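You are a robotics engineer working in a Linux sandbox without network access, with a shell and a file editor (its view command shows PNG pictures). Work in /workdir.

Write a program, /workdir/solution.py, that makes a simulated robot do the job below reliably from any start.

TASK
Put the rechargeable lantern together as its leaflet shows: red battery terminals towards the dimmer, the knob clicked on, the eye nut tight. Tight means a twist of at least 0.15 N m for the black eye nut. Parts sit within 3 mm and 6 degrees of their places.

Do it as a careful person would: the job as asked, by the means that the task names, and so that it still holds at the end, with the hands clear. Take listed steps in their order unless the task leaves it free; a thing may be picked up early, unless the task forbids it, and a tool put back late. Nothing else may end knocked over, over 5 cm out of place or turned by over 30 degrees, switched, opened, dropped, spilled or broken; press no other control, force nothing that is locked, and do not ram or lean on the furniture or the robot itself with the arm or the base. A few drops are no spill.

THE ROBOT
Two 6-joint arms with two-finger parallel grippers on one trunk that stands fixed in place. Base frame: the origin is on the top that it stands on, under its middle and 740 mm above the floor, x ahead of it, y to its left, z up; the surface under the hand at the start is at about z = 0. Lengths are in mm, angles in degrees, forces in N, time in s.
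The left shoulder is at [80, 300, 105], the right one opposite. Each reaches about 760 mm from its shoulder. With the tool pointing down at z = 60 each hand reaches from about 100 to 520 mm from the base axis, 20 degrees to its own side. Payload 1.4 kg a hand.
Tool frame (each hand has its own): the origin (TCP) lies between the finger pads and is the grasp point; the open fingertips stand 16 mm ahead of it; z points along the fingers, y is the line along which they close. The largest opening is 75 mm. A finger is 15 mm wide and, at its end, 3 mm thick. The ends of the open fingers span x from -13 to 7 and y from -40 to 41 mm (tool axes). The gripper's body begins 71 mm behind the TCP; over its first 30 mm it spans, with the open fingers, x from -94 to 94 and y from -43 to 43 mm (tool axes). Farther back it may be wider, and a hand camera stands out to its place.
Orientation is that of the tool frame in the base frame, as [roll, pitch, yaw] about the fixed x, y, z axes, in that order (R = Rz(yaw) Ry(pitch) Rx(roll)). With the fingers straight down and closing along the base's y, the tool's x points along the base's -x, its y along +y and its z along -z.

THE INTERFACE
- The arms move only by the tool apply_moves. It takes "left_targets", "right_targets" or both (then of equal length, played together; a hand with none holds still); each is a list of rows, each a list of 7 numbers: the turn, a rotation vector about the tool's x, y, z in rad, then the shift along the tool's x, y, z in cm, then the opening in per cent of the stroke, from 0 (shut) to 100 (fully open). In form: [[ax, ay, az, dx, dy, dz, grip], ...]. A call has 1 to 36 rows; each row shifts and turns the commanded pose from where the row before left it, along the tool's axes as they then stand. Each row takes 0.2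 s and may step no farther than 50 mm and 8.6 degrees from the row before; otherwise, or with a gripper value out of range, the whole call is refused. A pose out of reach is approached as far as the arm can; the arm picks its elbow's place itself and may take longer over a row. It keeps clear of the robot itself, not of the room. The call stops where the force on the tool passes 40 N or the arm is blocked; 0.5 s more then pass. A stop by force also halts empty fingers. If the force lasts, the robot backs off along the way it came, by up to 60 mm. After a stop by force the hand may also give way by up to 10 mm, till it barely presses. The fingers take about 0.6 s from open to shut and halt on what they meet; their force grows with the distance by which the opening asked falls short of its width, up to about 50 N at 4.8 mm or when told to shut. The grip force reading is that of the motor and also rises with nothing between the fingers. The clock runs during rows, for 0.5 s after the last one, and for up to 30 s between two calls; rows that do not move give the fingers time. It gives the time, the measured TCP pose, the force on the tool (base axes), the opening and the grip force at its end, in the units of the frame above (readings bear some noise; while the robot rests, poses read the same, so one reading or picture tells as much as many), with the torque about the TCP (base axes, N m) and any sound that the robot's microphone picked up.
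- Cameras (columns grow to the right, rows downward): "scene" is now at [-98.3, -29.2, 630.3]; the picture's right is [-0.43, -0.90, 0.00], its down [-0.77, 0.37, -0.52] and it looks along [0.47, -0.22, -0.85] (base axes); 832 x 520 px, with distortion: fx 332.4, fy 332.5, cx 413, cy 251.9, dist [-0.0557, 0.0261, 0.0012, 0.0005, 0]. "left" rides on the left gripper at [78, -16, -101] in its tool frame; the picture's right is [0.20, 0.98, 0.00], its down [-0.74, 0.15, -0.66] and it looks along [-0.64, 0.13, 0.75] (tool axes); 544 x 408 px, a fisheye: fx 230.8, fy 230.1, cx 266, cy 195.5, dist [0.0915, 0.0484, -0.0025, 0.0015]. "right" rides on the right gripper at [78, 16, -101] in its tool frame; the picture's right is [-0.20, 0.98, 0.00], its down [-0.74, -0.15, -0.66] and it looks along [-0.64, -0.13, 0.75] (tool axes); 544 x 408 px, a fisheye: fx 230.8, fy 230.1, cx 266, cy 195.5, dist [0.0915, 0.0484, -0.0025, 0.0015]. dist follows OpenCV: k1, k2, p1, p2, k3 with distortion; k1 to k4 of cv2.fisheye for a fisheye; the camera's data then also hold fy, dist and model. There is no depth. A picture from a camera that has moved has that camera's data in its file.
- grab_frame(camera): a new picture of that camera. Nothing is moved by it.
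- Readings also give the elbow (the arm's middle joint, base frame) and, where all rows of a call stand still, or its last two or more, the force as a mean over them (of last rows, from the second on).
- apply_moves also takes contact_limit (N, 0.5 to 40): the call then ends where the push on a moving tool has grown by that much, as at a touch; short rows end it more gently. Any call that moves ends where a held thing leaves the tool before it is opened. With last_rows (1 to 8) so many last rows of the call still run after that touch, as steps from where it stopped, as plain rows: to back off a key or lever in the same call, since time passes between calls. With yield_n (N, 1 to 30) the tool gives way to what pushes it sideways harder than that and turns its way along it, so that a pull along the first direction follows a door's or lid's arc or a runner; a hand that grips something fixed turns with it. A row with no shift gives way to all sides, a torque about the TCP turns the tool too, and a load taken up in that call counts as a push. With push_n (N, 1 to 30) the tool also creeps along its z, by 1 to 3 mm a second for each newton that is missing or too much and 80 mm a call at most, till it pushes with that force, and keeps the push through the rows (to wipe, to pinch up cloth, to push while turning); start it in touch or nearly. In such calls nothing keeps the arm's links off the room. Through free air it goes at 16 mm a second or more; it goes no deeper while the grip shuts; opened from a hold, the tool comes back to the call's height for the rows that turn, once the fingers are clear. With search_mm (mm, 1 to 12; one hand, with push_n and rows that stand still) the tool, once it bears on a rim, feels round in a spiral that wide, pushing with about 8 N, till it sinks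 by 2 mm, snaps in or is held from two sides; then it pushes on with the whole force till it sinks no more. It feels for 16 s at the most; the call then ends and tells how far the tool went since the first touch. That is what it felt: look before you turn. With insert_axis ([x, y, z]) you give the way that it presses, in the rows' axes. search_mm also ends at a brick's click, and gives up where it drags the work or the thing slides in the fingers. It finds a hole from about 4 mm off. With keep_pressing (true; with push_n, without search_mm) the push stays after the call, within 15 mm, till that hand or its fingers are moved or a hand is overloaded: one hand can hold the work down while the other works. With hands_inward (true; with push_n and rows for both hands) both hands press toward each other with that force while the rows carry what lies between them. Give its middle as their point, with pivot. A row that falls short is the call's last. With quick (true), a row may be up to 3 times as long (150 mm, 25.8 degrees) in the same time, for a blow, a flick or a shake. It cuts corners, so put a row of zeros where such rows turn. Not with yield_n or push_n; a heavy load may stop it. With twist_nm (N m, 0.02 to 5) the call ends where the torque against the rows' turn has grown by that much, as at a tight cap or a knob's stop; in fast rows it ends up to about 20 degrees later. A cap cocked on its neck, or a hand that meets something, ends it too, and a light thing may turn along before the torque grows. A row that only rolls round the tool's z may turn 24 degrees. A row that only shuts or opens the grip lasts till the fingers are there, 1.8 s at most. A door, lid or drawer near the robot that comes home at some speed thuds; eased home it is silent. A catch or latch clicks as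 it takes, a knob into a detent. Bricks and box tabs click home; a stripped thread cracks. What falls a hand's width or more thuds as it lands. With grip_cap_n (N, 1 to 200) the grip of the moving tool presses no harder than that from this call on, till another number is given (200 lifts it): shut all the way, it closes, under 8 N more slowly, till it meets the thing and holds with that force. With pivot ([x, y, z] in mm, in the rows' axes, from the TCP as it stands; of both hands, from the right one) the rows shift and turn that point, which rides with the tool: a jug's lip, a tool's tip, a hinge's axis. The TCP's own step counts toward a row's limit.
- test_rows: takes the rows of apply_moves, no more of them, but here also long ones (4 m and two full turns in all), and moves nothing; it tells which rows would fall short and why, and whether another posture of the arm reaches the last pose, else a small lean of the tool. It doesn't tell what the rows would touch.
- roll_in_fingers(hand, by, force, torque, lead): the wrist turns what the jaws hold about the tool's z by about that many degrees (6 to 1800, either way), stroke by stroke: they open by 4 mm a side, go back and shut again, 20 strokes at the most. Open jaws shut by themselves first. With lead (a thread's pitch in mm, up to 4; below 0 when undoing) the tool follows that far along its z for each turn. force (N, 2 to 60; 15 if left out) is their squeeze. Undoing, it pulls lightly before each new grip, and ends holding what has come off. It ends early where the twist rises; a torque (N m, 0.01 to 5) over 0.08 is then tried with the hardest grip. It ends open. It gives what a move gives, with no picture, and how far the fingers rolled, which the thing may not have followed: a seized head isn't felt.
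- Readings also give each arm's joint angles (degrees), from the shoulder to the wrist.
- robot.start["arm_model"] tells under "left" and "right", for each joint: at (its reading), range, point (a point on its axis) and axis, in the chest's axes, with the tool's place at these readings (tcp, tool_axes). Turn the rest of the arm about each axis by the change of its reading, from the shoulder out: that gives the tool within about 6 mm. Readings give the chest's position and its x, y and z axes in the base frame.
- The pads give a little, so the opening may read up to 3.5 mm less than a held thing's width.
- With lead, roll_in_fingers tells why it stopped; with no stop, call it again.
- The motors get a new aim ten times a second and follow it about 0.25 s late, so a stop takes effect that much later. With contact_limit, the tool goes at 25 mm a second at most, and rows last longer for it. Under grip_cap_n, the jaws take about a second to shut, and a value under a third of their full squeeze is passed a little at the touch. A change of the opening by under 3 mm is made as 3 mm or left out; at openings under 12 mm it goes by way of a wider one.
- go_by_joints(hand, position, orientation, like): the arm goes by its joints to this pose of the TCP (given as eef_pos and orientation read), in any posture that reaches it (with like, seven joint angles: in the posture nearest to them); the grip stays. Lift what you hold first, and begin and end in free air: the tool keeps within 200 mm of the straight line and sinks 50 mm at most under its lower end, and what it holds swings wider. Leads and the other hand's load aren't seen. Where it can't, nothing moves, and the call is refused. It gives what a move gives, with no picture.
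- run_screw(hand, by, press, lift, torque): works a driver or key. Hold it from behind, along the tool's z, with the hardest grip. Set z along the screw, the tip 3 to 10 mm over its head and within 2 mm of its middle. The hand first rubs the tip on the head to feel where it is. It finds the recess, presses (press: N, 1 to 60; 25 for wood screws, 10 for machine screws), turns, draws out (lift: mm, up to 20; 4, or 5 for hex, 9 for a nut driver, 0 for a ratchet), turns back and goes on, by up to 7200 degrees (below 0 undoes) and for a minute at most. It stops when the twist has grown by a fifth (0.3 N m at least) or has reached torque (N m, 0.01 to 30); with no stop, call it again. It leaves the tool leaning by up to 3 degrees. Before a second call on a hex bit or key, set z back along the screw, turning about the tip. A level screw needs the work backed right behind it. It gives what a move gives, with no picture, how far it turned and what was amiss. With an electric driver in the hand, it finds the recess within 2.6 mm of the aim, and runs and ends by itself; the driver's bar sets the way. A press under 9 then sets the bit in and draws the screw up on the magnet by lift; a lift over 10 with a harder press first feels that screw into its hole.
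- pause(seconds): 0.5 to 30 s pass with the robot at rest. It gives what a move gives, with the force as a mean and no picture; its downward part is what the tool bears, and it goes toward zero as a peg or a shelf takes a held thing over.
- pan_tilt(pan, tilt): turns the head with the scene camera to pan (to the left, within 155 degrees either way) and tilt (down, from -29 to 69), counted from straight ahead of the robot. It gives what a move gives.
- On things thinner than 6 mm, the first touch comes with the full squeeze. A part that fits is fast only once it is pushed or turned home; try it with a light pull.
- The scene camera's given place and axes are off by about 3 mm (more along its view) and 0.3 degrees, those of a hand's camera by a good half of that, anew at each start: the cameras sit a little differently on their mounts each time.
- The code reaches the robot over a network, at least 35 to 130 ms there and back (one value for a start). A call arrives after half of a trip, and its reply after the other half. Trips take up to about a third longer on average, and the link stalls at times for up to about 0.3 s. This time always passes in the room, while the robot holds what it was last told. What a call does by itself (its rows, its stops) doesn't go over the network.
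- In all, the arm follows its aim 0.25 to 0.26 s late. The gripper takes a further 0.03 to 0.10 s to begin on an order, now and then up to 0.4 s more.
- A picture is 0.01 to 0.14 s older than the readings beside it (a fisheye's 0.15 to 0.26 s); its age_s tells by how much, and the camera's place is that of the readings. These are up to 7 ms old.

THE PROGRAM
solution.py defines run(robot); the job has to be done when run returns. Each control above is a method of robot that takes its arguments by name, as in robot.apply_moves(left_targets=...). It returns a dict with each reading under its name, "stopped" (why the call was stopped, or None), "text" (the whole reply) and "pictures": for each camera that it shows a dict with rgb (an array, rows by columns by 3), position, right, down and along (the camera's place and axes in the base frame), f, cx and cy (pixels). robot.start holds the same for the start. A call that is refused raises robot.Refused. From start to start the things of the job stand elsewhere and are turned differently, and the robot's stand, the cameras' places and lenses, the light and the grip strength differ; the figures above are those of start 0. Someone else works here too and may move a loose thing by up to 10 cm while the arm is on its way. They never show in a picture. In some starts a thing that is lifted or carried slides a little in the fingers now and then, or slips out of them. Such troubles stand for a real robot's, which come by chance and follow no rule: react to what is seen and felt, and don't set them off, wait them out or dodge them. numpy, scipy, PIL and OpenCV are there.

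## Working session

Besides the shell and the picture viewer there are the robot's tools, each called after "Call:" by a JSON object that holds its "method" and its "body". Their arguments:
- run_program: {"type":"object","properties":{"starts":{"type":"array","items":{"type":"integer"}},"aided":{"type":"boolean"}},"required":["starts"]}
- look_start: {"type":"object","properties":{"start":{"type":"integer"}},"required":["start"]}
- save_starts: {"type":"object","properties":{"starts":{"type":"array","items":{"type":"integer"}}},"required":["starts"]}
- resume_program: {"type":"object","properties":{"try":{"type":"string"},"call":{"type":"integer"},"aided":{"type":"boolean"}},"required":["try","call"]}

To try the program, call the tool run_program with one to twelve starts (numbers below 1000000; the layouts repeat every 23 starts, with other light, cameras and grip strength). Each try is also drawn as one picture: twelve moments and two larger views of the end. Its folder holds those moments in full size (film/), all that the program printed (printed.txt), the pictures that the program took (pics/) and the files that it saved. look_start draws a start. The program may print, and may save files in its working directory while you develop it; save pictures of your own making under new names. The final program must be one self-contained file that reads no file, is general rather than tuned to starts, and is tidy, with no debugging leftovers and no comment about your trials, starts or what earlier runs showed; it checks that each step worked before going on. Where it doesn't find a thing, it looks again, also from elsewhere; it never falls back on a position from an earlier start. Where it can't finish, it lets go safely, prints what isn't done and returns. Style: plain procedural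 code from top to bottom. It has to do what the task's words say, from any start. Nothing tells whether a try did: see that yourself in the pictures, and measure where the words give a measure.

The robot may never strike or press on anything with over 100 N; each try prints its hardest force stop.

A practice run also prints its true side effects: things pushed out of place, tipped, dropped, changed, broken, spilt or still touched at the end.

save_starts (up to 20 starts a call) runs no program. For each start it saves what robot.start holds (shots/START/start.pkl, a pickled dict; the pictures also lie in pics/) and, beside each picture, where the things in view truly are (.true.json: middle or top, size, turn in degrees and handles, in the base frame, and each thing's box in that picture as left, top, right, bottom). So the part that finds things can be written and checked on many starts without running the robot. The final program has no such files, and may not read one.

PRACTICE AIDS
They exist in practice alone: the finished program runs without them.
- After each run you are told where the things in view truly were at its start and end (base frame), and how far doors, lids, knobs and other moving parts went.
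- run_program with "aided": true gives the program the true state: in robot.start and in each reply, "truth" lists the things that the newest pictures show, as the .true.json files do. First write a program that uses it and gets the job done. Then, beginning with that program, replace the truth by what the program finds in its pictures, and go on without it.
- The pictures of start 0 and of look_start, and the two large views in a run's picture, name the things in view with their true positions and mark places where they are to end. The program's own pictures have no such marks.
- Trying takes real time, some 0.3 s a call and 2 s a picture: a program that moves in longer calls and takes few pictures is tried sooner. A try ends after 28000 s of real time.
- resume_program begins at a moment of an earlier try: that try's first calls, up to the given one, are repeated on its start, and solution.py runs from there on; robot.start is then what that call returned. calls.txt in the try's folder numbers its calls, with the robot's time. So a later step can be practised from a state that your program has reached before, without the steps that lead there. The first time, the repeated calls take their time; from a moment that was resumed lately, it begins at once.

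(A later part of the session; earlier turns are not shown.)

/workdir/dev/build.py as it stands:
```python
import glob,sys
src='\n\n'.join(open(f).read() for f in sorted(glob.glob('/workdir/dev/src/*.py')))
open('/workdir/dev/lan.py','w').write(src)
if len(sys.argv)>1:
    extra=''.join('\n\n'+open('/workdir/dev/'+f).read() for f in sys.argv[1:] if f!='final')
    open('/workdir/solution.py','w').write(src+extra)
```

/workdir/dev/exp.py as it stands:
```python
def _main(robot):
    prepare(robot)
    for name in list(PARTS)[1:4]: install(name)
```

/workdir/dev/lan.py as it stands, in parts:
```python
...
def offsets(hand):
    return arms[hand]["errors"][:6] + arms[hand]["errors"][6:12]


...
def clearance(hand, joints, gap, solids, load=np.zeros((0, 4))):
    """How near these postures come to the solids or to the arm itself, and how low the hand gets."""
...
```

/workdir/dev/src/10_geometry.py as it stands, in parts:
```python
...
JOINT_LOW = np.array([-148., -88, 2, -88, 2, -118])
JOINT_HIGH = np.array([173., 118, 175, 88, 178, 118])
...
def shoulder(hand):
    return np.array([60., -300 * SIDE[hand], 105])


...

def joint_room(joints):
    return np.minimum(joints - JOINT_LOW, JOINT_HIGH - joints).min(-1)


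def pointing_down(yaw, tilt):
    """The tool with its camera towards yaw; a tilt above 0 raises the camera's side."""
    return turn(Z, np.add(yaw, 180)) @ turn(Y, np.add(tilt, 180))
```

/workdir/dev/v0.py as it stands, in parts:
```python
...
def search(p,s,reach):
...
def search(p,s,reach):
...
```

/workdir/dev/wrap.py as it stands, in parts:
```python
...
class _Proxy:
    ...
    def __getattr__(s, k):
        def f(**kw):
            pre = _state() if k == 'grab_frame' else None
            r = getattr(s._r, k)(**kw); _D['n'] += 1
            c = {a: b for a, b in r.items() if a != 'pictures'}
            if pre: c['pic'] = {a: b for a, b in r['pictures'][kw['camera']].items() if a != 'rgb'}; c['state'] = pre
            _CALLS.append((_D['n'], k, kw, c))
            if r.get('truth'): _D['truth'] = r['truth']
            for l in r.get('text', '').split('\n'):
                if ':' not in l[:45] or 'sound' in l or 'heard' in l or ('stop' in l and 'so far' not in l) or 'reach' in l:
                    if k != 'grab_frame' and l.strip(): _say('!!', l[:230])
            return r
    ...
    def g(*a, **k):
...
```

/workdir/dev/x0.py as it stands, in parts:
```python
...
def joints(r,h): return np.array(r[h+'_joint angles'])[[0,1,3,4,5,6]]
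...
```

```bash
cd /workdir/dev; cat src/55_survey.py src/60_plan.py
```

```text
# ---------------------------------------------------------------- the head camera's survey

CELL = 5.
CELLS = grid(np.arange(-1100, 1100, CELL), np.arange(-1100, 1100, CELL), [0])
USUAL_LIKENESS = {"base": .8, "battery": .62, "dimmer": .62, "deck": .9, "knob": .8,
                  "reflector": .85, "column": .65, "globe": .8, "hood": .95, "nut": .75}

mistakes = []  # (kind, pose) where a closer look did not find what the head camera saw


def cover(view, corners, grow=0):
    """Marks the part of a picture that these points span as hidden."""
    local = moved(inv(view["pose"]), corners)
    if (local[:, Z] > 20).sum() > 2:
        hull = cv2.convexHull(np.int32(pixels(view, local[local[:, Z] > 20]).clip(-3000, 3000)))
        cv2.fillConvexPoly(view["clear"], hull, 0)
        cv2.polylines(view["clear"], [hull], True, 0, 1 + grow)


def scene_view(picture):
    """A head camera's picture with its colour classes, and where the robot does not hide the table."""
    view = {**picture, **colour_classes("scene", picture["rgb"]), "camera": "scene", "pose": camera_pose(picture)}
    view["clear"] = np.ones(view["rgb"].shape[:2], np.float32)
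    ball = grid(*[[-1, -.4, .4, 1]] * 3)
    ball /= norm(ball, axis=1, keepdims=True)
    for hand in HANDS:
        centres, radii = body_balls(hand, true_joints(hand), arms[hand]["gap"])
        radii = radii + np.where(np.arange(len(radii)) < ARM_BALLS, 2, 10)
        for index, (centre, radius) in enumerate(zip(centres, radii)):
            before = centres[index - 1] if 0 < index < ARM_BALLS else centre if index else shoulder(hand) - [0, 0, 70]
            cover(view, np.r_[centre + radius * ball, before + radius * ball])
        cover(view, grid([20, 100], SIDE[hand] * np.array([-404, -196]), [0, 22]))
    cover(view, np.r_[62 * ball, 52 * ball + [0, 0, 90]])
    cover(view, np.r_[26 * ball + [0, 0, 105], 26 * ball + [-130, 0, 500]])
    return view


def table_map(views):
    """For each cell of the table's plane, the most that it looked like table, or -1 if it did not show."""
    best = np.full(len(CELLS), -1.)
    for view in views:
        local = moved(inv(view["pose"]), CELLS)
        uv = pixels(view, local)
        shown = (sample(view["clear"], uv) > .9) & (local[:, Z] > 100)
        best = np.maximum(best, np.where(shown, sample(view["table"], uv), -1))
    return best.reshape(-1, int(len(CELLS) ** .5))


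def blobs(mask, least):
    count, labels, stats, _ = cv2.connectedComponentsWithStats(np.uint8(mask))
    return [np.argwhere(labels == index) for index in range(1, count) if stats[index, cv2.CC_STAT_AREA] >= least]


def find_leaflets(seen, table):
    """The notches that the leaflets' front edges cut into the bare table."""
    front, board, ends = strips = np.zeros((3, 101, 9), np.float32)
    front[9:-9, :3], board[9:-9, 4:7], ends[:8, 4:6], ends[-8:, 4:6] = 1, -1, 1, 1
    evidence = np.float32(np.where(seen < 0, 0, 2 * seen - 1))
    scores, places, turns = [], [], []
    for degrees in np.arange(-24, 24.1, 1):
        points = moved(table @ turn(Z, degrees), CELLS)
        aligned = sample(evidence, ((points - CELLS[0]) / CELL)[:, 1::-1]).reshape(seen.shape)
        fits = np.array([cv2.filter2D(aligned, -1, strip / abs(strip).sum()).ravel() for strip in strips])
        keep = np.flatnonzero((fits[0] > .3) & (fits[1] > .5) & (fits[2] > .1))
        keep = keep[table_margin(points[keep]) > 110]
        scores, places, turns = scores + list([2, 2, 1] @ fits[:, keep]), places + list(points[keep]), turns + [degrees] * len(keep)
    leaflets = []
    for index in np.argsort(scores)[::-1]:
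        if all(norm(places[index] - pose[:3, 3]) > 480 for pose in leaflets):
            leaflets.append(shift(*places[index]) @ turn(Z, heading(table) + turns[index]) @ shift(y=91))
    return leaflets


def find_room(views):
    """The table, the leaflets that stand along one of its long sides, and the wall behind them."""
    seen = table_map(views)
    patches = blobs(cv2.morphologyEx(np.uint8(seen > .9), cv2.MORPH_OPEN, np.ones((3, 3))), 500)
    if not patches:
        raise Trouble("the table does not show")
    centre, size, angle = cv2.minAreaRect(np.float32(np.concatenate(patches) * CELL + CELLS[0, :2]))
    table = shift(*centre) @ turn(Z, angle + 90 * (size[1] > size[0]))
    if table[X, Y] < 0:
        table = table @ turn(Z, 180)
    half = np.array([max(size), min(size)]) / 2
    room.update(table=table, half=half)
    leaflets = find_leaflets(seen, table)
    fixed = [(*(table @ shift(y=half[Y] + 500))[:2, 3], heading(table), 3000, 500, 0, FULL, 2000, 0)]
    for pose in leaflets:
        fixed.append((*(pose @ shift(y=-31))[:2, 3], heading(pose), 218, 70, 0, FULL, 142, 2))
        fixed.append((*(pose @ shift(y=70))[:2, 3], heading(pose), 215, 32, 0, FULL, 270, 0))
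    room.update(fixed=fixed, leaflets=leaflets, clutter=[])


def seeds(view, name):
    """Places on the table where the picture has a patch of a part's colour."""
    height = min(HEIGHT[name], 50) / 2
    size = max(1.2, min(RADIUS[name], 25) * view["f"] / 1700)
    strength = cv2.GaussianBlur(view[MAIN_COLOUR[name]] * view["clear"], (0, 0), size)
    if RADIUS[name] < 30:
        strength = strength - cv2.GaussianBlur(view[MAIN_COLOUR[name]], (0, 0), 4 * size)
    peaks = np.argwhere((strength > .2) & (strength >= cv2.dilate(strength, np.ones((int(4 * size) | 1,) * 2))))
    directions = rays(view, peaks[:, ::-1].astype(float)) @ view["pose"][:3, :3].T
    places = view["pose"][:3, 3] + directions * (height - view["pose"][Z, 3]) / np.minimum(directions[:, Z:], -.01)
    reach = np.min([norm(places - shoulder(hand), axis=1) for hand in HANDS], 0)
    kept = []
    for index in np.argsort(-strength[tuple(peaks.T)]):
        place = places[index] * [1, 1, 0]
        if reach[index] < 800 and table_margin(place[None])[0] > 0 and distance(place, room["fixed"] + ROBOT_SOLIDS) > 0:
            if all(norm(place - other) > max(20, .7 * RADIUS[name]) for other in kept):
                kept.append(place)
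    return kept[:12]


def roughness(view, pose):
    """How uneven the red of a large disc is: the base has ribs, the deck is smooth."""
    ring = moved(pose @ turn(Z, np.arange(0, 360, 6)), np.array([(r, 0, 20) for r in range(18, 48, 4)]))
    uv = pixels(view, moved(inv(view["pose"]), ring))
    red, clear = sample(view["image"], uv)[..., 0], sample(view["clear"], uv) > .5
    both = clear & np.roll(clear, 2, 0)
    return np.median(abs(red - np.roll(red, 2, 0))[both] / (red[both] + 5)) if both.sum() > 20 else .07


def candidates(view, names):
    """Rows of (likeness, kind, pose) for all that may be one of these parts, standing upright."""
    found = []
    for kind, name in {KIND[name]: name for name in names}.items():
        for place in seeds(view, name):
            turns = {"battery": np.arange(0, 360, 30), "dimmer": np.arange(0, 180, 30)}.get(kind, (0,))
            reach, step = 10 + .6 * max(RADIUS[name], HEIGHT[name] / 4), 2 + RADIUS[name] / 12
            score, pose = match(view, SHAPES[kind], MAIN_COLOUR[name], shift(*place), reach, step, turns)
            if kind in ("base", "deck"):
                ribbed = ramp(roughness(view, pose), .03, .06)
                score *= .5 + .5 * (ribbed if kind == "base" else 1 - ribbed)
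            if score > .2:
                found.append((score, kind, pose))
    return found


def choose_parts(found, names):
    """Gives each of these parts the likeliest candidate that no other part has; returns those left without."""
    sure = [pose[:2, 3] for score, kind, pose in found if score > .6 and kind in ("base", "battery", "deck", "knob")]
    centre = np.median(sure + [located(name)[:2, 3] for name in parts_on(None) if name not in names] or [[300, 0]], 0)
    rated = [(score / USUAL_LIKENESS[kind] * ramp(norm(pose[:2, 3] - centre), 900, 480), kind, pose) for score, kind, pose in found]
    missing = list(names)
    for name in names:
        things.pop(name, None)
    for score, kind, pose in sorted(rated, key=lambda find: -find[0]):
        name = next((name for name in missing if KIND[name] == kind), None)
        if name and score > .62:
            taken = [(located(part), .8 * (RADIUS[part] + RADIUS[name])) for part in parts_on(None)]
            taken += [(place, 25) for wrong, place in mistakes if wrong == kind]
            if all(norm((pose - place)[:2, 3]) > space for place, space in taken):
                assume_on_table(name, pose, 5, 10 if kind in ("battery", "dimmer") else 1)
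                missing.remove(name)
    return missing


def find_clutter(views):
    """Whatever else stands on the table, taken to be about as high as it is long."""
    views = [{**view, "clear": view["clear"].copy()} for view in views]
    for view in views:
        for name in parts_on(None):
            cover(view, moved(located(name), whole_shape(name)[0].reshape(-1, 3)), 10)
    seen = table_map(views)
    room["clutter"] = []
    for cells in blobs((seen >= 0) & (seen < .3) & (table_margin(CELLS) > 15).reshape(seen.shape), 8):
        centre, size, angle = cv2.minAreaRect(np.float32(cells * CELL + CELLS[0, :2]))
        if min(size) > 8:
            room["clutter"].append((*centre, angle, size[0] / 2, size[1] / 2, 4, FULL, np.clip(max(size), 30, 280), 0))
# ---------------------------------------------------------------- planning

YAWS = np.arange(0, 360, 10)
TILTS = np.arange(-60, 41, 5)
PAD = np.array([2., 0, 10])
# The ways to hold each kind: height of the fingertips, shift along y, width, the tool's yaws (None for any), a rating.
GRIPS = {
    "base": [(118, 0, 5.8, None, 0)],
    "battery": [(17, 0, 22, (90, 270), 0), (17, 10, 22, (90, 270), -4), (17, -10, 22, (90, 270), -4), (21, 0, 50, (0, 180), -2)],
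    "dimmer": [(15, 0, 16, (0, 180), 0), (15, 0, 30, (90, 270), 0), (26, 0, 13.8, None, -4)],
    "deck": [(25, 0, 27, None, 0)],
    "knob": [(3.5, 0, 16.8, None, 0)],
    "reflector": [(.6, 0, 44, None, 0)],
    "column": [(42, 0, 23.4, None, 0)],
    "globe": [(64, 0, 50, None, 0)],
    "hood": [(17.5, 0, 28, None, 0)],
    "nut": [(2.5, 0, 28, None, 0)]}
# The turns of a part that leave it the same.
SYMMETRY = {kind: YAWS for kind in GRIPS} | {"base": [0], "battery": [0], "dimmer": [0, 180], "deck": [0]}
# How far above its seat a part begins its way down, and where the fingers may let go.
LEAD_IN = {name: ROD_TOP + 5 - seat[Z, 3] for name, seat in SEAT.items()}
LEAD_IN.update({"first battery": 45, "second battery": 45, "dimmer": 45, "knob": 28})
LET_GO = {name: 0 for name in PARTS} | {"reflector": 4}
NUT_STROKE = 120

dice = np.random.default_rng(1)


def grips_of(kind):
    """The tool's poses in a part's frame, by way, tilt and yaw; the width of each way; and a rating."""
    tool = pointing_down(YAWS, TILTS[:, None])
    drop = -(moved(tool, np.array([(-3, 0, 16), (7.5, 0, 16)]) - PAD)[..., Z]).min(-1)
    poses = np.array([shift(0, along, tips + drop) @ tool @ shift(*-PAD) for tips, along, *_ in GRIPS[kind]])
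    allowed = np.array([np.where(np.isin(YAWS, YAWS if yaws is None else yaws), rating, -np.inf) for *_, yaws, rating in GRIPS[kind]])
    return poses, [way[2] for way in GRIPS[kind]], allowed[:, None] - .12 * abs(TILTS + 5)[:, None] - ramp(abs(TILTS), 30, 60)[:, None] * 8


def wide_gap(width):
    return min(75, width + 13)


def rate_path(hand, tools, lifts, gap, solids, own=()):
    """How well the arm can lower the tool straight down to each of these poses; -inf where it cannot."""
    joints = arm_joints(hand, shift(z=np.array(lifts, float)) @ tools[..., None, :, :])
    spare = joint_room(joints - offsets(hand)).min(-1)
    rating = np.full(spare.shape, -np.inf)
    able = (spare > 2) & (abs(np.diff(joints, axis=-2)).max((-1, -2)) < 50) & (joints[..., 2].min(-1) > 28)
    if able.any():
        near, low = (value.min(-1) for value in clearance(hand, joints[able], gap, solids))
        inner = clearance(hand, joints[able], gap, own)[0].min(-1) if own else 9
        value = 1.5 * np.minimum(near, 14) + np.minimum(spare[able], 9) + 2 * np.minimum(inner, 4)
        rating[able] = np.where((near > 3) & (low > -1.5) & (inner > -.8), value, -np.inf)
    return rating


def rate_on_table(hand, name, pose, tools, width):
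    """The rating of picking a part up from a pose, or of setting it down there."""
    solids = obstacles(name, *parts_on(name))
    return rate_path(hand, pose @ tools, (0, 14, 32, 55), wide_gap(width), solids, part_solids(name, pose))


def rate_seating(hand, name, base, tools, width, before):
    """The rating of lowering a part into its seat on a base that has the parts before it."""
    own = [solid for part in before for solid in part_solids(part, base @ SEAT[part])]
    lifts = np.linspace(LET_GO[name], LEAD_IN[name], 2 + int(LEAD_IN[name] / 28))
    solids = obstacles(name, *before, *parts_on("base")) + part_solids("base", base)[-1:]
    rating = rate_path(hand, base @ SEAT[name] @ tools, lifts, width + 5, solids, own)
    if name == "nut":
        for degrees in (NUT_STROKE / 2, -NUT_STROKE / 2):
            rating = np.minimum(rating, rate_path(hand, base @ SEAT[name] @ turn(Z, degrees) @ tools, lifts, width + 9, solids, own))
    return rating


def parts_before(name):
    return list(PARTS)[:list(PARTS).index(name)]


def table_ratings(hand, name, pose):
    poses, widths, _ = grips_of(KIND[name])
    return np.array([rate_on_table(hand, name, pose, tools, width) for tools, width in zip(poses, widths)])


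def seat_ratings(hand, name, base):
    """The rating of each grip for seating a part, in the best of the turns that leave it the same."""
    poses, widths, rating = grips_of(KIND[name])
    seating = np.full(rating.shape, -np.inf)
    for way, width in enumerate(widths):
        allowed = np.isfinite(rating[way])
        seating[way][allowed] = rate_seating(hand, name, base, poses[way][allowed], width, parts_before(name))
    return rating + np.max([np.roll(seating, degrees // 10, -1) for degrees in SYMMETRY[KIND[name]]], 0)


def free_spots(name, centre, margin):
    """Places on the table with room for a part, the roomiest and nearest to centre first."""
    places = grid(np.arange(0, 620, 20.), np.arange(-760, 760, 20.), [5])
    space = distance(places, obstacles(name, *parts_on(name))) - RADIUS[name]
    rating = np.minimum(space, 2.5 * margin) - .25 * centre(places)
    rating[(space < margin) | (table_margin(places) < RADIUS[name] + 40)] = -np.inf
    spots = []
    for index in np.argsort(-rating)[:np.isfinite(rating).sum()]:
        if len(spots) < 10 and all(norm(places[index, :2] - spot[:2, 3]) > 50 for spot in spots):
            spots.append(shift(*places[index, :2]))
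    return spots


def best_grip(ratings):
    index = np.unravel_index(ratings.argmax(), ratings.shape)
    return ratings[index], index


def ways_to(name, picks, spot):
    """For each turn of a part at a spot, the best (rating, hand, grip) that brings it there from its pick."""
    ways = [(-np.inf, None, None)] * len(YAWS)
    for hand, pick in picks.items():
        if np.isfinite(pick).any():
            put = table_ratings(hand, name, spot)
            for step in range(len(YAWS)):
                rating, grip = best_grip(pick + np.roll(put, -step, -1))
                ways[step] = max(ways[step], (rating, hand, grip), key=lambda way: way[0])
    return ways


def pick_ratings(name):
    return {hand: table_ratings(hand, name, located(name)) + grips_of(KIND[name])[2] for hand in HANDS}


def reach_error(hand, places, ideal):
    return abs(norm(places[..., :2] - shoulder(hand)[:2], axis=-1) - ideal)


def plan_part(name, relay_cost):
    """The next move of a part as (hand, grip, goal): into its seat if goal is None, else to a handier spot."""
    picks, plans = pick_ratings(name), []
    seats = {hand: seat_ratings(hand, name, located("base")) for hand in HANDS}
    for hand in HANDS:
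        rating, grip = best_grip(picks[hand] - grips_of(KIND[name])[2].clip(-99) + seats[hand])
        plans.append((rating - 6 * (not arms[hand]["calibrated"]), hand, grip, None))
    last = max(HANDS, key=lambda hand: seats[hand].max())
    if max(plan[0] for plan in plans) < seats[last].max() + 38 - relay_cost:
        here = located(name)[:3, 3]
        for spot in free_spots(name, lambda places: reach_error(last, places, 320) + .25 * norm(places - here, axis=1), 22):
            onward = table_ratings(last, name, spot)
            for step, (rating, hand, grip) in enumerate(ways_to(name, picks, spot)):
                second = (np.roll(onward, -step, -1) + seats[last]).max()
                plans.append((second + min(0, rating - 62) - relay_cost, hand, grip, spot @ turn(Z, YAWS[step])))
            if max(plan[0] for plan in plans) > seats[last].max() + 30 - relay_cost:
                break
    rating, *plan = max(plans, key=lambda plan: plan[0])
    if not np.isfinite(rating):
        raise Trouble(f"no way to bring the {name} to its seat")
    return plan


def joint_path(knots, step):
    lengths = np.r_[0, np.cumsum(abs(np.diff(knots, axis=0) * [1, 1, .8, .5, .5, .4]).max(1) + 1e-6)]
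    along = np.linspace(0, lengths[-1], 2 + int(lengths[-1] / step))
    return np.array([np.interp(along, lengths, column) for column in np.transpose(knots)]).T


def held_pose(hand, name):
    return inv(true_tool(hand)) @ located(name)


def route(hand, goal):
    """The knots of a way in joint space that keeps hand and load high, clear of things and about level."""
    start, gap, held = true_joints(hand), arms[hand]["gap"], parts_on(hand)
    load = load_balls(held[0], held_pose(hand, held[0])) if held else np.zeros((0, 4))
    upright = inv(true_tool(hand))[:3, Z]
    solids = obstacles() + arm_solids(other_hand(hand))
    least = np.minimum(np.minimum(*clearance(hand, np.array([start, goal]), gap, solids, load)) - 1, 8)

    def costs(choices, step):
        paths = [joint_path(np.array([start, *vias, goal]), step) for vias in choices]
        joints = np.concatenate(paths)
        near, low = clearance(hand, joints, gap, solids, load)
        need = np.minimum(8, np.minimum(*[end + .7 * abs(joints - at).max(1) for end, at in zip(least, (start, goal))]))
        lean = np.degrees(np.arccos((tool_pose(hand, joints)[:, Z, :3] @ upright).clip(-1, 1))) * bool(held)
        cost = 1 + 6 * ramp(near, 45, 0) ** 2 + 1.5 * ramp(low, 110, 20) + (lean / (10 if "base" in held else 25)) ** 2
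        cost += 300 * (np.minimum(near, low) < need) * (1 + (need - np.minimum(near, low)) / 20)
        pieces = np.split(cost, np.cumsum([len(path) for path in paths])[:-1])
        return np.array([(piece.mean() * norm(np.diff(path, axis=0), axis=1).sum(), piece.max()) for piece, path in zip(pieces, paths)])

    straight = np.array([.7 * start + .3 * goal, .3 * start + .7 * goal])
    if costs([straight], .7)[0, 1] < (300 if abs(goal - start).max() < 12 else 2.5):
        return np.array([start, goal])
    lifted = [np.array([start, goal]) + [0, -a, -b, c, 0, 0] for a, b, c in grid([0, 12, 30], [0, 15], [0, 20])]
    for step, spread, rounds in ((3, 12, 4), (1.5, 30, 8), (1.5, 60, 12)):
        choices = np.array([straight] + lifted)
        for attempt in range(rounds):
            choices = choices.clip(JOINT_LOW + 2 + offsets(hand), JOINT_HIGH - 2 + offsets(hand)).clip([-180, -90, 28, -90, 0, -180])
            best = choices[costs(choices, step)[:, 0].argmin()]
            choices = best + dice.normal(size=(16, 2, 6)) * np.linspace(0, spread * (1 - attempt / rounds), 16)[:, None, None]
        if costs([best], .7)[0, 1] < 300:
            return np.array([start, *best, goal])
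    raise Trouble(f"no free way for the {hand} hand")


def viewpoints(hand, target, avoid=()):
    """Postures from which the hand's camera looks down on a place, the best first."""
    yaw, tilt, away = grid(np.arange(0, 360, 15), [-55, -40, -25, -12, 0, 12, 25], [80, 120, 170]).T
    joints = arm_joints(hand, shift(*target) @ pointing_down(yaw, tilt) @ shift(-12, 0, -away))
    able = (joint_room(joints - offsets(hand)) > 4) & (joints[:, 2] > 30)
    if not able.any():
        return []
    joints, tilt, away = joints[able], tilt[able], away[able]
    near = np.minimum(*clearance(hand, joints, arms[hand]["gap"], obstacles() + arm_solids(other_hand(hand))))
    rating = np.minimum(near, 50) - .5 * abs(tilt) - .1 * away - .12 * abs(joints - true_joints(hand)).max(1)
    for earlier in avoid:
        rating -= 40 * ramp(norm(joints - earlier, axis=1), 110, 0)
    order = np.argsort(-rating)
    return list(joints[order[near[order] > (16 if arms[hand]["calibrated"] else 32)]])
```

```bash
cd /workdir/dev; cat src/70_motion.py src/80_look.py src/85_handle.py src/90_run.py; cat util.py
```

```text
# ---------------------------------------------------------------- moving the arms

STIFFNESS = np.array([80., 80, 80, 10, 10, 10])  # N m per radian
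FRICTION = np.array([.28, .6, .48, .35, .4, .32])  # degrees by which a joint trails its command

link = {}  # the robot, and its last reply


def read_pose(reply, hand):
    pose = shift(*reply[hand + "_eef_pos"])
    pose[:3, :3] = Rotation.from_euler("xyz", reply[hand + "_orientation"], degrees=True).as_matrix()
    return pose


def connect(robot):
    link.update(robot=robot, reply=robot.start)
    for hand in HANDS:
        tool, gap = read_pose(robot.start, hand), robot.start[hand + "_finger_gap"]
        arms[hand] = {"joints": arm_joints(hand, tool), "gap": gap, "command": tool, "opening": min(100, gap / .75),
                      "lead": np.array([-FRICTION, FRICTION]), "errors": np.zeros(18), "calibrated": False,
                      "mount": inv(tool) @ camera_pose(robot.start["pictures"][hand])}
        doubt(hand, ARM_SPREAD)


def call(control, **arguments):
    try:
        reply = link["reply"] = getattr(link["robot"], control)(**arguments)
    except link["robot"].Refused as refusal:
        raise Trouble(f"the robot refused a move: {refusal}")
    for hand in HANDS:
        note_joints(hand, read_pose(reply, hand))
        arms[hand]["gap"] = reply[hand + "_finger_gap"]
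    return reply


def picture(camera):
    return link["robot"].grab_frame(camera=camera)["pictures"][camera]


def commanded(hand):
    return arm_joints(hand, arms[hand]["command"])


def play(hand, joints, **options):
    """Commands these joint angles row by row; returns whether the robot went through them all."""
    arm, poses = arms[hand], [arms[hand]["command"]]
    for before, after in zip([commanded(hand), *joints], joints):
        after = np.clip(after, JOINT_LOW + .2, JOINT_HIGH - .2)
        step = untwist(inv(poses[-1]) @ tool_pose(hand, after))
        pieces = 1 + int(max(norm(step[:3]) / 42, norm(step[3:]) / 7.5))
        poses += list(tool_pose(hand, np.linspace(before, after, pieces + 1)[1:]))
    for first in range(0, len(poses) - 1, 36):
        chunk = np.array(poses[first:first + 37])
        steps = untwist(inv(chunk[:-1]) @ chunk[1:])
        rows = np.c_[np.radians(steps[:, 3:]), steps[:, :3] / 10, np.full(len(steps), arm["opening"])]
        reply = call("apply_moves", **{hand + "_targets": rows.tolist()}, **options)
        arm["command"] = read_pose(reply, hand) if reply["stopped"] else chunk[-1]
        if reply["stopped"]:
            return False
    return True


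def set_gap(hand, gap, **options):
    arms[hand]["opening"] = float(np.clip(gap / .75, 0, 100))
    play(hand, [commanded(hand)] * (7 if options else 2), **options)


def follow(hand, path, free=True):
    """Takes the arm through true joint angles, leading each joint by its friction, which free moves measure."""
    arm, commands = arms[hand], []
    start = at = arm["joints"]
    lead, way = commanded(hand) - at, np.zeros(6)
    for goal in np.array(path) - offsets(hand):
        moving = abs(goal - at) > .025
        way, at = np.where(moving, np.sign(goal - at), way), np.where(moving, goal, at)
        lead = np.where(way == 0, lead, np.where(way > 0, arm["lead"][1], arm["lead"][0]))
        commands.append(at + lead)
    if not play(hand, commands + commands[-1:]):
        raise Trouble(f"the {hand} hand was stopped: {link['reply']['stopped']}")
    if free:
        missed = ((at - arm["joints"]) * abs(way)).clip(-1, 1)
        shared = np.where(abs(at - start) > 3, 1, .35)
        arm["lead"] += missed * [np.where(way < 0, .9, shared), np.where(way > 0, .9, shared)]
        width = np.clip(arm["lead"][1] - arm["lead"][0], FRICTION, 4 * FRICTION)
        arm["lead"] = arm["lead"].mean(0).clip(-2.5, 2.5) + np.array([-width, width]) / 2


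def eased(count):
    share = np.arange(1, count + 1) / count
    return share * share * (3 - 2 * share)


def travel(hand, goal):
    path = joint_path(route(hand, goal), .25)
    follow(hand, path[np.int32(np.round(eased(4 + len(path) // 13) * (len(path) - 1)))])


def line_to(hand, start, goal, step=6):
    """The joint angles along a straight line of the tool."""
    way = untwist(inv(start) @ goal)
    shares = eased(1 + int(1.5 * max(norm(way[:3]), 3 * norm(way[3:])) / step))
    joints = arm_joints(hand, start @ twist(shares[:, None] * way))
    if joint_room(joints - offsets(hand)).min() < -1.5:
        raise Trouble(f"the {hand} hand cannot reach that far")
    return joints


def glide(hand, goal, step=9, free=True):
    follow(hand, line_to(hand, true_tool(hand), goal, step), free)


def settle(hand, goal, within, point=(0, 0, 10)):
    """Brings a point of the tool to within so much of where it has to be."""
    for _ in range(7):
        error = untwist(inv(goal @ shift(*point)) @ true_tool(hand) @ shift(*point))
        if norm(error[:3]) < within and norm(error[3:]) < .25 + within / 2:
            return
        glide(hand, goal)


def jacobian(hand):
    """How the tool shifts (m) and turns (radians) in base axes for each radian of each joint."""
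    tool, nudged = true_tool(hand), tool_pose(hand, true_joints(hand) + 1e-3 * np.eye(6))
    step = untwist(inv(tool) @ nudged) / 1e-3
    return np.r_[tool[:3, :3] @ step[:, :3].T * np.degrees(1) / 1000, tool[:3, :3] @ step[:, 3:].T]


def strain(hand, newtons, twist_nm=0.):
    """How far the joints' commands must run ahead to press straight down and to twist clockwise."""
    return np.degrees(jacobian(hand).T @ [0, 0, -newtons, 0, 0, -twist_nm] / STIFFNESS)


def relax(hand):
    play(hand, np.linspace(commanded(hand), arms[hand]["joints"] + arms[hand]["lead"].mean(0), 4)[1:])
# ---------------------------------------------------------------- looking

def sweep(pans):
    views = []
    for pan in pans:
        call("pan_tilt", pan=pan, tilt=56)
        views.append(scene_view(picture("scene")))
    return views


def hide_leaflets(views):
    for view in views:
        for pose in room["leaflets"]:
            cover(view, moved(pose, SHAPES["leaflet"][0].reshape(-1, 3)), 3)


def park(hand, swing=-100, lean=-15):
    """Folds an arm up high, swung about that far inward from straight ahead."""
    postures = grid(np.arange(-130, 31, 10.), [-50, -35, -15, 5, 25], [60, 80, 100], [80], [90], [0])
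    near, low = clearance(hand, postures, 75, obstacles() + arm_solids(other_hand(hand)))
    out = norm(tool_pose(hand, postures)[:, :2, 3] - shoulder(hand)[:2], axis=1)
    rating = 2 * np.minimum(near, 50) + np.minimum(low, 210) - .2 * out - abs(postures[:, :2] - [swing, lean]).sum(1)
    for posture in postures[np.argsort(-rating)[:4]]:
        if abs(posture - true_joints(hand)).max() < 6:
            return
        try:
            return travel(hand, posture)
        except Trouble:
            continue


def survey(names, views=()):
    """Finds parts with the head camera, with the arms held now this way and now that until all have shown."""
    views, found, missing = list(views), [], names
    for view in views:
        found += candidates(view, names)
    for attempt, (swing, lean) in enumerate([(-120, 5), (-10, 25), (-70, -50), (20, -35)]):
        choose_parts(found, names)
        for hand in HANDS:
            park(hand, swing, lean)
        fresh = sweep((-50, 0, 50) if attempt < 2 else (-85, -30, 25, 80))
        hide_leaflets(fresh)
        views += fresh
        for view in fresh:
            found += candidates(view, names)
        missing = choose_parts(found, names)
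        if not missing:
            break
    find_clutter(views)
    return missing


def look(hand, name):
    """Takes a picture and fits the held part, the named one and others near by; returns whether that one showed."""
    view = hand_view(hand, picture(hand))
    shown = sight(view, name) or sight(view, name, far=True)
    for part in sorted(parts_on(None), key=lambda part: -RADIUS[part]):
        if part != name and in_view(view, part):
            sight(view, part)
    for part in parts_on("base"):
        if in_view(view, part) and (KIND[part] not in ("battery", "dimmer") or "deck" not in parts_on("base")):
            refine(view, part)
    return shown


def examine(hand, name):
    """Looks at a part on the table from above: from several sides if the arm is new or the part's turn is not plain."""
    visited, sightings = [], 0
    needed = 1 if arms[hand]["calibrated"] else 5
    while len(visited) < needed + 3:
        for posture in viewpoints(hand, middle(name), visited)[:3]:
            try:
                travel(hand, posture)
                break
            except Trouble:
                continue
        visited.append(true_joints(hand))
        sightings += look(hand, name)
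        if sightings >= needed and (things[name]["turn known"] or len(SYMMETRY[KIND[name]]) > 2):
            arms[hand]["calibrated"] = True
            return True
    return False
# ---------------------------------------------------------------- picking and placing

GRIP_FORCE = 35
# Heights above its seat at which a part may meet a rim, and whether it then feels by turning, not by shifting.
RIMS = {"battery": [(10, False)], "dimmer": [(10, False)], "deck": [(115, False), (13.5, True)], "knob": [(10, False)],
        "reflector": [(11, False)], "column": [(101.5, False)], "globe": [(10, False)],
        "hood": [(31, False), (5, False)], "nut": [(6.5, False)]}


def pick(hand, name, grip):
    """Picks a part up; returns False, with nothing done, if it is no longer where the grip was planned for."""
    poses, widths, _ = grips_of(KIND[name])
    tool, width, planned = poses[grip], widths[grip[0]], located(name)
    set_gap(hand, wide_gap(width))
    travel(hand, arm_joints(hand, shift(z=55) @ planned @ tool))
    for lift in (25, 0):
        shown = look(hand, name)
        moved_by = untwist(inv(planned) @ located(name))
        if not shown or norm(moved_by[:3]) > 12 or abs(moved_by[5]) > 12:
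            return False
        settle(hand, shift(z=lift) @ located(name) @ tool, 1.5 if lift else .7)
    refine(hand_view(hand, picture(hand)), name, 6)
    set_gap(hand, 0, grip_cap_n=GRIP_FORCE)
    if abs(arms[hand]["gap"] + 1 - width) > 4:
        raise Trouble(f"the fingers did not close on the {name}")
    # The fingers centre what they close on and square it with their faces.
    astray = untwist(shift(*-PAD) @ held_pose(hand, name) @ tool @ shift(*PAD))
    held = shift(*PAD) @ twist(astray * [1, 0, 1, 0, 1, GRIPS[KIND[name]][grip[0]][3] is None]) @ shift(*-PAD) @ inv(tool)
    assume(name, hand, inv(located(hand)) @ true_tool(hand) @ held, [.9, .9, .7, .6, .6, .8])
    glide(hand, shift(z=55) @ true_tool(hand))
    return check_hold(hand, name)


def check_hold(hand, name):
    """Measures how a part lies in the fingers, where it may have slid."""
    doubt(name, [.2, .2, 1.5, .5, .5, .3])
    view = hand_view(hand, picture(hand))
    if not refine(view, name, 5):
        doubt(name, [2, 2, 6, 6, 6, 3])
        refine(view, name, 14)
    return True


def shown_share(hand, tool, points):
    """How many of these points the hand's camera would see past the fingers and their load."""
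    camera = tool @ inv(true_tool(hand)) @ located(hand) @ arms[hand]["mount"]
    shapes = [posed(inv(camera) @ tool, hand_shape(arms[hand]["gap"]))]
    shapes += [posed(inv(camera) @ tool @ held_pose(hand, name), PLAIN[KIND[name]]) for name in parts_on(hand)]
    local = moved(inv(camera), points)
    directions = local / norm(local, axis=1, keepdims=True)
    return np.mean((cast(join(*shapes)[0], directions)[0] < 0) & (directions[:, Z] > .6) & (abs(directions[:, Y]) < .7))


def seat_tool(hand, name, degrees):
    base = located("base")
    seat = base @ SEAT[name]
    if name == "knob":
        seat = located("deck") @ inv(SEAT["deck"]) @ SEAT[name]
    if name == "deck":
        seat = seat @ turn(Z, np.degrees(things["dimmer"]["pose"][X, 3] / 38))
    return seat @ turn(Z, degrees) @ inv(held_pose(hand, name))


def approach_seat(hand, name):
    """Carries a part to above its seat, looking at the base on the way; returns the turn that suits the arm best."""
    for _ in range(4):
        base, turns = located("base"), np.array(SYMMETRY[KIND[name]])
        tools = turn(Z, turns) @ inv(held_pose(hand, name))
        ratings = rate_seating(hand, name, base, tools, arms[hand]["gap"], parts_before(name))
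        if not np.isfinite(ratings.max()):
            raise Trouble(f"the {name} cannot be seated as it is held")
        degrees = turns[ratings.argmax()]
        above = shift(z=LEAD_IN[name]) @ seat_tool(hand, name, degrees)
        marks = moved(base, np.r_[moved(turn(Z, np.arange(0, 360, 20)), np.array([[58, 0, 22.]]))[:, 0], grid([0], [0], range(70, 160, 15))])
        steps = shift(*grid([0, -50, 50, -100, 100], [0, -50, 50, -100, 100], [0]).T)
        joints = arm_joints(hand, steps @ above)
        load = load_balls(name, held_pose(hand, name))
        near = clearance(hand, joints, arms[hand]["gap"], obstacles(), load)[0]
        rating = np.array([min(shown_share(hand, step @ above, marks), .6) - norm(step[:3, 3]) / 1000 for step in steps])
        rating[1:] -= 9 * ((joint_room(joints - offsets(hand)) < 2) | (near < min(8, near[0])))[1:]
        travel(hand, joints[rating.argmax()])
        check_hold(hand, name)
        if look(hand, "base") and norm(untwist(inv(base) @ located("base"))) < 10:
            if rating.argmax():
                travel(hand, arm_joints(hand, shift(z=LEAD_IN[name]) @ seat_tool(hand, name, degrees)))
            return degrees
    raise Trouble("the base does not show")


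def height_over(hand, tool):
    return true_tool(hand)[Z, 3] - tool[Z, 3]


def sink(hand, tool, height):
    """Lowers the hand to a height over a pose in short steps; returns whether nothing held it up."""
    while True:
        aim = max(height, height_over(hand, tool) - 8)
        glide(hand, shift(z=aim) @ tool, 4, free=False)
        if height_over(hand, tool) > aim + 2.2:
            return False
        if aim == height:
            return True


def feel_in(hand, name, tool, rim, turning):
    """Taps round a rim until the part goes past it; returns the pose that it went in on."""
    centre = held_pose(hand, name)
    for tap in range(40):
        angle, radius = 2.4 * tap, .55 * tap ** .5
        step = turn(Z, (-1) ** tap * ((tap + 1) // 2) * .6) if turning else shift(radius * np.cos(angle), radius * np.sin(angle))
        trial = tool @ centre @ step @ inv(centre)
        if tap:
            glide(hand, shift(z=height_over(hand, tool) + 2.5) @ trial, free=False)
        if sink(hand, trial, max(rim - 5, -1.5)):
            return trial
    raise Trouble(f"the {name} does not go into its seat")


def seat(hand, name):
    degrees = approach_seat(hand, name)
    rims = RIMS[KIND[name]]
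    foot = held_pose(hand, name)[:3, 3]
    settle(hand, shift(z=rims[0][0] + 4) @ seat_tool(hand, name, degrees), .6, foot)
    view = hand_view(hand, picture(hand))
    for part in [name, "base"] + parts_on("base"):
        refine(view, part)
    tool = seat_tool(hand, name, degrees)
    settle(hand, shift(z=rims[0][0] + 3) @ tool, .35, foot)
    for rim, turning in rims:
        sink(hand, tool, rim + 3)
        tool = feel_in(hand, name, tool, rim, turning)
    sink(hand, tool, LET_GO[name] - 2.5 * (not LET_GO[name]))
    return tool, degrees


def release(hand, name, parent, pose, lift):
    relax(hand)
    set_gap(hand, arms[hand]["gap"] + 6.5)
    if parent:
        assume(name, parent, pose, [.6, .6, 1, .5, .5, 2])
        doubt(parent, [1, 1, 0, 0, 0, 1])
    else:
        assume_on_table(name, pose, 2, 2)
    glide(hand, shift(z=lift) @ true_tool(hand))


def put_down(hand, name, goal):
    tool = goal @ inv(held_pose(hand, name))
    travel(hand, arm_joints(hand, shift(z=55) @ tool))
    check_hold(hand, name)
    tool = goal @ inv(held_pose(hand, name))
    settle(hand, shift(z=6) @ tool, 1.5)
    sink(hand, tool, -2)
    release(hand, name, None, goal, 55)
# ---------------------------------------------------------------- the job

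def nearest_hand(name):
    return min(HANDS, key=lambda hand: norm(located(name)[:2, 3] - shoulder(hand)[:2]) - 150 * arms[hand]["calibrated"])


def make_way_for(hand):
    park(other_hand(hand))


def install(name):
    for _ in range(6):
        hand = nearest_hand(name)
        make_way_for(hand)
        if not examine(hand, name):
            raise Trouble(f"the {name} does not show")
        hand, grip, goal = plan_part(name, 10)
        make_way_for(hand)
        if not arms[hand]["calibrated"]:
            examine(hand, name)
            continue
        if not pick(hand, name, grip):
            continue
        if goal is not None:
            put_down(hand, name, goal)
            continue
        tool, degrees = seat(hand, name)
        release(hand, name, "base", SEAT[name] @ turn(Z, degrees), LEAD_IN[name])
        look(hand, "base")
        return
    raise Trouble(f"the {name} could not be put in")


def prepare(robot):
    connect(robot)
    views = [scene_view(robot.start["pictures"]["scene"])] + sweep((-50, 0, 50))
    find_room(views)
    hide_leaflets(views)
    missing = survey(list(PARTS), views)
    if missing:
        raise Trouble("not found: " + ", ".join(missing))
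    examine(nearest_hand("base"), "base")


def run(robot):
    prepare(robot)
    for name in list(PARTS)[1:]:
        install(name)
import lan as L, pickle, json, glob, numpy as np, cv2, time
from lan import *
from mont import montage,label,crop
np.set_printoptions(precision=2,suppress=True,linewidth=170)
TRUE={'lantern base':'base','blue battery':'battery','dimmer switch':'dimmer','lantern deck':'deck','reflector ring':'reflector','lamp column':'column','clear globe':'globe','lantern hood':'hood','black eye nut':'nut','yellow dimmer knob':'knob','lantern leaflet':'leaflet'}
def read_tool(r,h):
    T=shift(*r[h+'_eef_pos']);T[:3,:3]=Rotation.from_euler('xyz',r[h+'_orientation'],degrees=True).as_matrix();return T
def fake_init(r):
    table_shades.clear();things.clear();covariance[:]=0;room.clear()
    for h in HANDS:
        arms[h]=dict(joints=arm_joints(h,read_tool(r,h)),gap=r[h+'_finger_gap'],errors=np.zeros(18));doubt(h,ARM_SPREAD)
        if 'pictures' in r: arms[h]['mount']=inv(read_tool(r,h))@camera_pose(r['pictures'][h])
def layout(s):
    d={}
    for f in glob.glob(f'/workdir/shots/{s%23}/pics/*.true.json'):
        for t in json.load(open(f))['things']:
            if t['name'] in TRUE: d[t['name'],tuple(t['centre'])]=t
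    return [(TRUE[t['name']],shift(*t['centre'][:2])@turn(Z,t['yaw'])) for t in d.values()]
def draw(im,view,shape,pose,col=(255,255,0)):
    uv=pixels(view,moved(inv(view['pose'])@pose,shape[0].reshape(-1,3)))
    cv2.polylines(im,[cv2.convexHull(np.int32(uv.clip(-2000,2000)))],True,col,1)
```

```bash
cd /workdir/dev; python3 - <<'E'
import pickle
d=pickle.load(open('../runs/011_start23/dev.pkl','rb'))
for c in d['calls'][5:9]:
    print(c[0],c[1],len(list(c[2].values())[0]) if c[1]=='apply_moves' else c[2]); print(c[3].get('text','')[:1500]); print({k:v for k,v in c[3].items() if k not in('text','truth','state','pic')})
E
cat ../runs/011_start23/calls.txt | head -20; ls ../runs/011_start23
```

```text
6 grab_frame {'camera': 'scene'}
taken
{'stopped': None, 'taken': ''}
7 apply_moves 34
time: 16.1
left_eef_pos: [303.8, 296.7, 134.2]
left_orientation: [-180.0, -0.4, -179.8]
left_ft_force: [0.5, 0.0, -0.2]
left_torque: [0.0, -0.05, 0.01]
left_finger_gap: 75.0
left_grasp_force: 0.1
left_joint angles: [0.6, 3.8, 0.0, 98.7, 77.9, 89.9, 0.8]
left_elbow: [96.9, 300.0, 368.1]
right_eef_pos: [42.5, -335.5, 484.0]
right_orientation: [-3.5, 89.6, -123.0]
right_ft_force: [1.5, -1.5, 1.5]
right_torque: [0.03, 0.03, 0.03]
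right_finger_gap: 75.0
right_grasp_force: 0.1
right_joint angles: [-120.7, -49.9, 0.0, 59.3, 80.2, 88.9, 0.0]
right_elbow: [153.0, -143.1, 275.2]
right joints allow a turn about the tool's z of: [110.0, -110.0]
chest position: [0.0, -0.1, 105.1]
chest axes: [[1.0, 0.0, 0.0], [0.0, 1.0, 0.0], [0.0, 0.0, 1.0]]
head pan, tilt: [50.0, 56.0]
{'stopped': None, 'time': 16.1, 'left_eef_pos': [303.8, 296.7, 134.2], 'left_orientation': [-180.0, -0.4, -179.8], 'left_ft_force': [0.5, 0.0, -0.2], 'left_torque': [0.0, -0.05, 0.01], 'left_finger_gap': 75.0, 'left_grasp_force': 0.1, 'left_joint angles': [0.6, 3.8, 0.0, 98.7, 77.9, 89.9, 0.8], 'left_elbow': [96.9, 300.0, 368.1], 'right_eef_pos': [42.5, -335.5, 484.0], 'right_orientation': [-3.5, 89.6, -123.0], 'right_ft_force': [1.5, -1.5, 1.5], 'right_torque': [0.03, 0.03, 0.03], 'right_finger_gap': 75.0, 'right_grasp_force': 0.1, 'right_joint angles': [-120.7, -49.9, 0.0, 59.3, 80.2, 88.9, 0.0], 'right_elbow': [153.0, -143.1, 275.2], "right joints allow a turn about the tool's z of": [110.0, -110.0], 'chest position': [0.0, -0.1, 105.1], 'chest axes': [[1.0, 0.0, 0.0], [0.0, 1.0, 0.0], [0.0, 0.0, 1.0]], 'head pan, tilt': [50.0, 56.0]}
8 apply_moves 36
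time: 23.9
left_eef_pos: [38.4, 355.8, 476.6]
left_orientation: [-179.6, 86.7, -65.3]
left_ft_force: [0.3, 0.8, -1.8]
left_torque: [0.06, -0.03, -0.06]
left_finger_gap: 75.0
left_grasp_force: 0.0
left_joint angles: [-116.0, -47.9, 0.0, 61.3, 79.9, 88.2, -0.1]
left_elbow: [137.2, 142.0, 281.9]
right_eef_pos: [42.4, -335.5, 484.0]
right_orientation: [-3.6, 89.6, -123.1]
right_ft_force: [1.5, -0.9, 0.7]
right_torque: [-0.02, 0.02, 0.03]
right_finger_gap: 75.0
right_grasp_force: 0.0
right_joint angles: [-120.6, -49.9, 0.0, 59.3, 80.2, 89.0, 0.0]
right_elbow: [153.0, -143.1, 275.2]
left joints allow a turn about the tool's z of: [110.0, -110.0]
chest position: [0.0, -0.1, 105.1]
chest axes: [[1.0, 0.0, 0.0], [0.0, 1.0, 0.0], [0.0, 0.0, 1.0]]
head pan, tilt: [50.0, 56.0]
{'stopped': None, 'time': 23.9, 'left_eef_pos': [38.4, 355.8, 476.6], 'left_orientation': [-179.6, 86.7, -65.3], 'left_ft_force': [0.3, 0.8, -1.8], 'left_torque': [0.06, -0.03, -0.06], 'left_finger_gap': 75.0, 'left_grasp_force': 0.0, 'left_joint angles': [-116.0, -47.9, 0.0, 61.3, 79.9, 88.2, -0.1], 'left_elbow': [137.2, 142.0, 281.9], 'right_eef_pos': [42.4, -335.5, 484.0], 'right_orientation': [-3.6, 89.6, -123.1], 'right_ft_force': [1.5, -0.9, 0.7], 'right_torque': [-0.02, 0.02, 0.03], 'right_finger_gap': 75.0, 'right_grasp_force': 0.0, 'right_joint angles': [-120.6, -49.9, 0.0, 59.3, 80.2, 89.0, 0.0], 'right_elbow': [153.0, -143.1, 275.2], "left joints allow a turn about the tool's z of": [110.0, -110.0], 'chest position': [0.0, -0.1, 105.1], 'chest axes': [[1.0, 0.0, 0.0], [0.0, 1.0, 0.0], [0.0, 0.0, 1.0]], 'head pan, tilt': [50.0, 56.0]}
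9 apply_moves 6
time: 25.6
left_eef_pos: [41.4, 333.4, 483.8]
left_orientation: [2.4, 89.6, 122.1]
left_ft_force: [-0.9, -0.4, 0.9]
left_torque: [0.02, -0.03, -0.04]
left_finger_gap: 75.0
left_grasp_force: 0.0
left_joint angles: [-119.8, -50.1, 0.0, 59.3, 80.4, 89.8, 0.0]
left_elbow: [151.1, 141.8, 274.9]
right_eef_pos: [42.4, -335.5, 484.0]
right_orientation: [-3.6, 89.6, -123.1]
right_ft_force: [0.9, -1.6, -0.1]
right_torque: [-0.03, 0.04, 0.0]
right_finger_gap: 75.0
right_grasp_force: 0.0
right_joint angles: [-120.6, -49.9, 0.0, 59.3, 80.2, 89.0, 0.0]
right_elbow: [153.0, -143.1, 275.2]
left joints allow a turn about the tool's z of: [110.0, -110.0]
chest position: [0.0, -0.1, 105.1]
chest axes: [[1.0, 0.0, 0.0], [0.0, 1.0, 0.0], [0.0, 0.0, 1.0]]
head pan, tilt: [50.0, 56.0]
{'stopped': None, 'time': 25.6, 'left_eef_pos': [41.4, 333.4, 483.8], 'left_orientation': [2.4, 89.6, 122.1], 'left_ft_force': [-0.9, -0.4, 0.9], 'left_torque': [0.02, -0.03, -0.04], 'left_finger_gap': 75.0, 'left_grasp_force': 0.0, 'left_joint angles': [-119.8, -50.1, 0.0, 59.3, 80.4, 89.8, 0.0], 'left_elbow': [151.1, 141.8, 274.9], 'right_eef_pos': [42.4, -335.5, 484.0], 'right_orientation': [-3.6, 89.6, -123.1], 'right_ft_force': [0.9, -1.6, -0.1], 'right_torque': [-0.03, 0.04, 0.0], 'right_finger_gap': 75.0, 'right_grasp_force': 0.0, 'right_joint angles': [-120.6, -49.9, 0.0, 59.3, 80.2, 89.0, 0.0], 'right_elbow': [153.0, -143.1, 275.2], "left joints allow a turn about the tool's z of": [110.0, -110.0], 'chest position': [0.0, -0.1, 105.1], 'chest axes': [[1.0, 0.0, 0.0], [0.0, 1.0, 0.0], [0.0, 0.0, 1.0]], 'head pan, tilt': [50.0, 56.0]}
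1 1.4 s pan_tilt
2 1.5 s grab_frame
3 3.1 s pan_tilt
4 3.2 s grab_frame
5 4.9 s pan_tilt
6 4.9 s grab_frame
7 16.1 s apply_moves
8 23.9 s apply_moves
9 25.6 s apply_moves
10 27.8 s pan_tilt
11 27.8 s grab_frame
12 29.5 s pan_tilt
13 29.6 s grab_frame
14 31.3 s pan_tilt
15 31.3 s grab_frame
16 41.5 s grab_frame
17 48.5 s grab_frame
18 54.2 s grab_frame
19 59.8 s grab_frame
20 66.1 s grab_frame
calls.txt
dev.pkl
film
film.png
log.txt
pics
printed.txt
solution.py
```

```bash
cd /workdir/dev; python3 - <<'E'
import re
def sub(f,a,b):
    s=open(f).read(); assert s.count(a)==1,(f,a,s.count(a)); open(f,'w').write(s.replace(a,b))
sub('src/10_geometry.py','''def joint_room(joints):
    return np.minimum(joints - JOINT_LOW, JOINT_HIGH - joints).min(-1)
''','''def joint_room(joints):
    """How far a posture is from the joints' limits, and from having the wrist over the shoulder."""
    lean, elbow, pitch = np.moveaxis(np.radians(np.cumsum(joints[..., 1:4], -1)), -1, 0)
    out = 20 + 264 * np.sin(lean) + 245 * np.sin(elbow) - 60 * np.cos(elbow) + 74 * np.sin(pitch)
    return np.minimum(np.minimum(joints - JOINT_LOW, JOINT_HIGH - joints).min(-1), (out - 70) / 4)
''')
sub('src/60_plan.py','''        cost += 300 * (np.minimum(near, low) < need)''','''        cost += 300 * (joint_room(joints - offsets(hand)) < -2)
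        cost += 300 * (np.minimum(near, low) < need)''')
sub('src/80_look.py','''    near, low = clearance(hand, postures, 75,''','''    postures = postures[joint_room(postures) > 4]
    near, low = clearance(hand, postures, 75,''')
sub('wrap.py',"or 'reach' in l:","or 'reach' in l:\n                    if 'joints allow' in l: continue")
E
cat > ed.py <<'E'
def sub(f,a,b):
    if '/' not in f:
        import glob; g=glob.glob(f'/workdir/dev/src/{f}*'); f=g[0] if g else '/workdir/dev/'+f
    s=open(f).read(); assert s.count(a)==1,(f,a[:60],s.count(a)); open(f,'w').write(s.replace(a,b))
def put(f,name,text):
    """replace a top-level function"""
    import glob,re; f=glob.glob(f'/workdir/dev/src/{f}*')[0]; s=open(f).read()
    m=re.search(r'^def '+name+r'\(.*?(?=^\S|\Z)',s[0:],re.S|re.M)
    i=s.index('def '+name+'('); 
    m=re.compile(r'\n\n\n(?=\S)').search(s,i); j=m.start() if m else len(s.rstrip('\n'))
    if text.strip(): s=s[:i]+text.strip('\n')+s[j:]
    else: s=(s[:i].rstrip('\n')+s[j:])
    open(f,'w').write(s)
E
python3 build.py wrap.py exp.py
```

```text
(no output)
```

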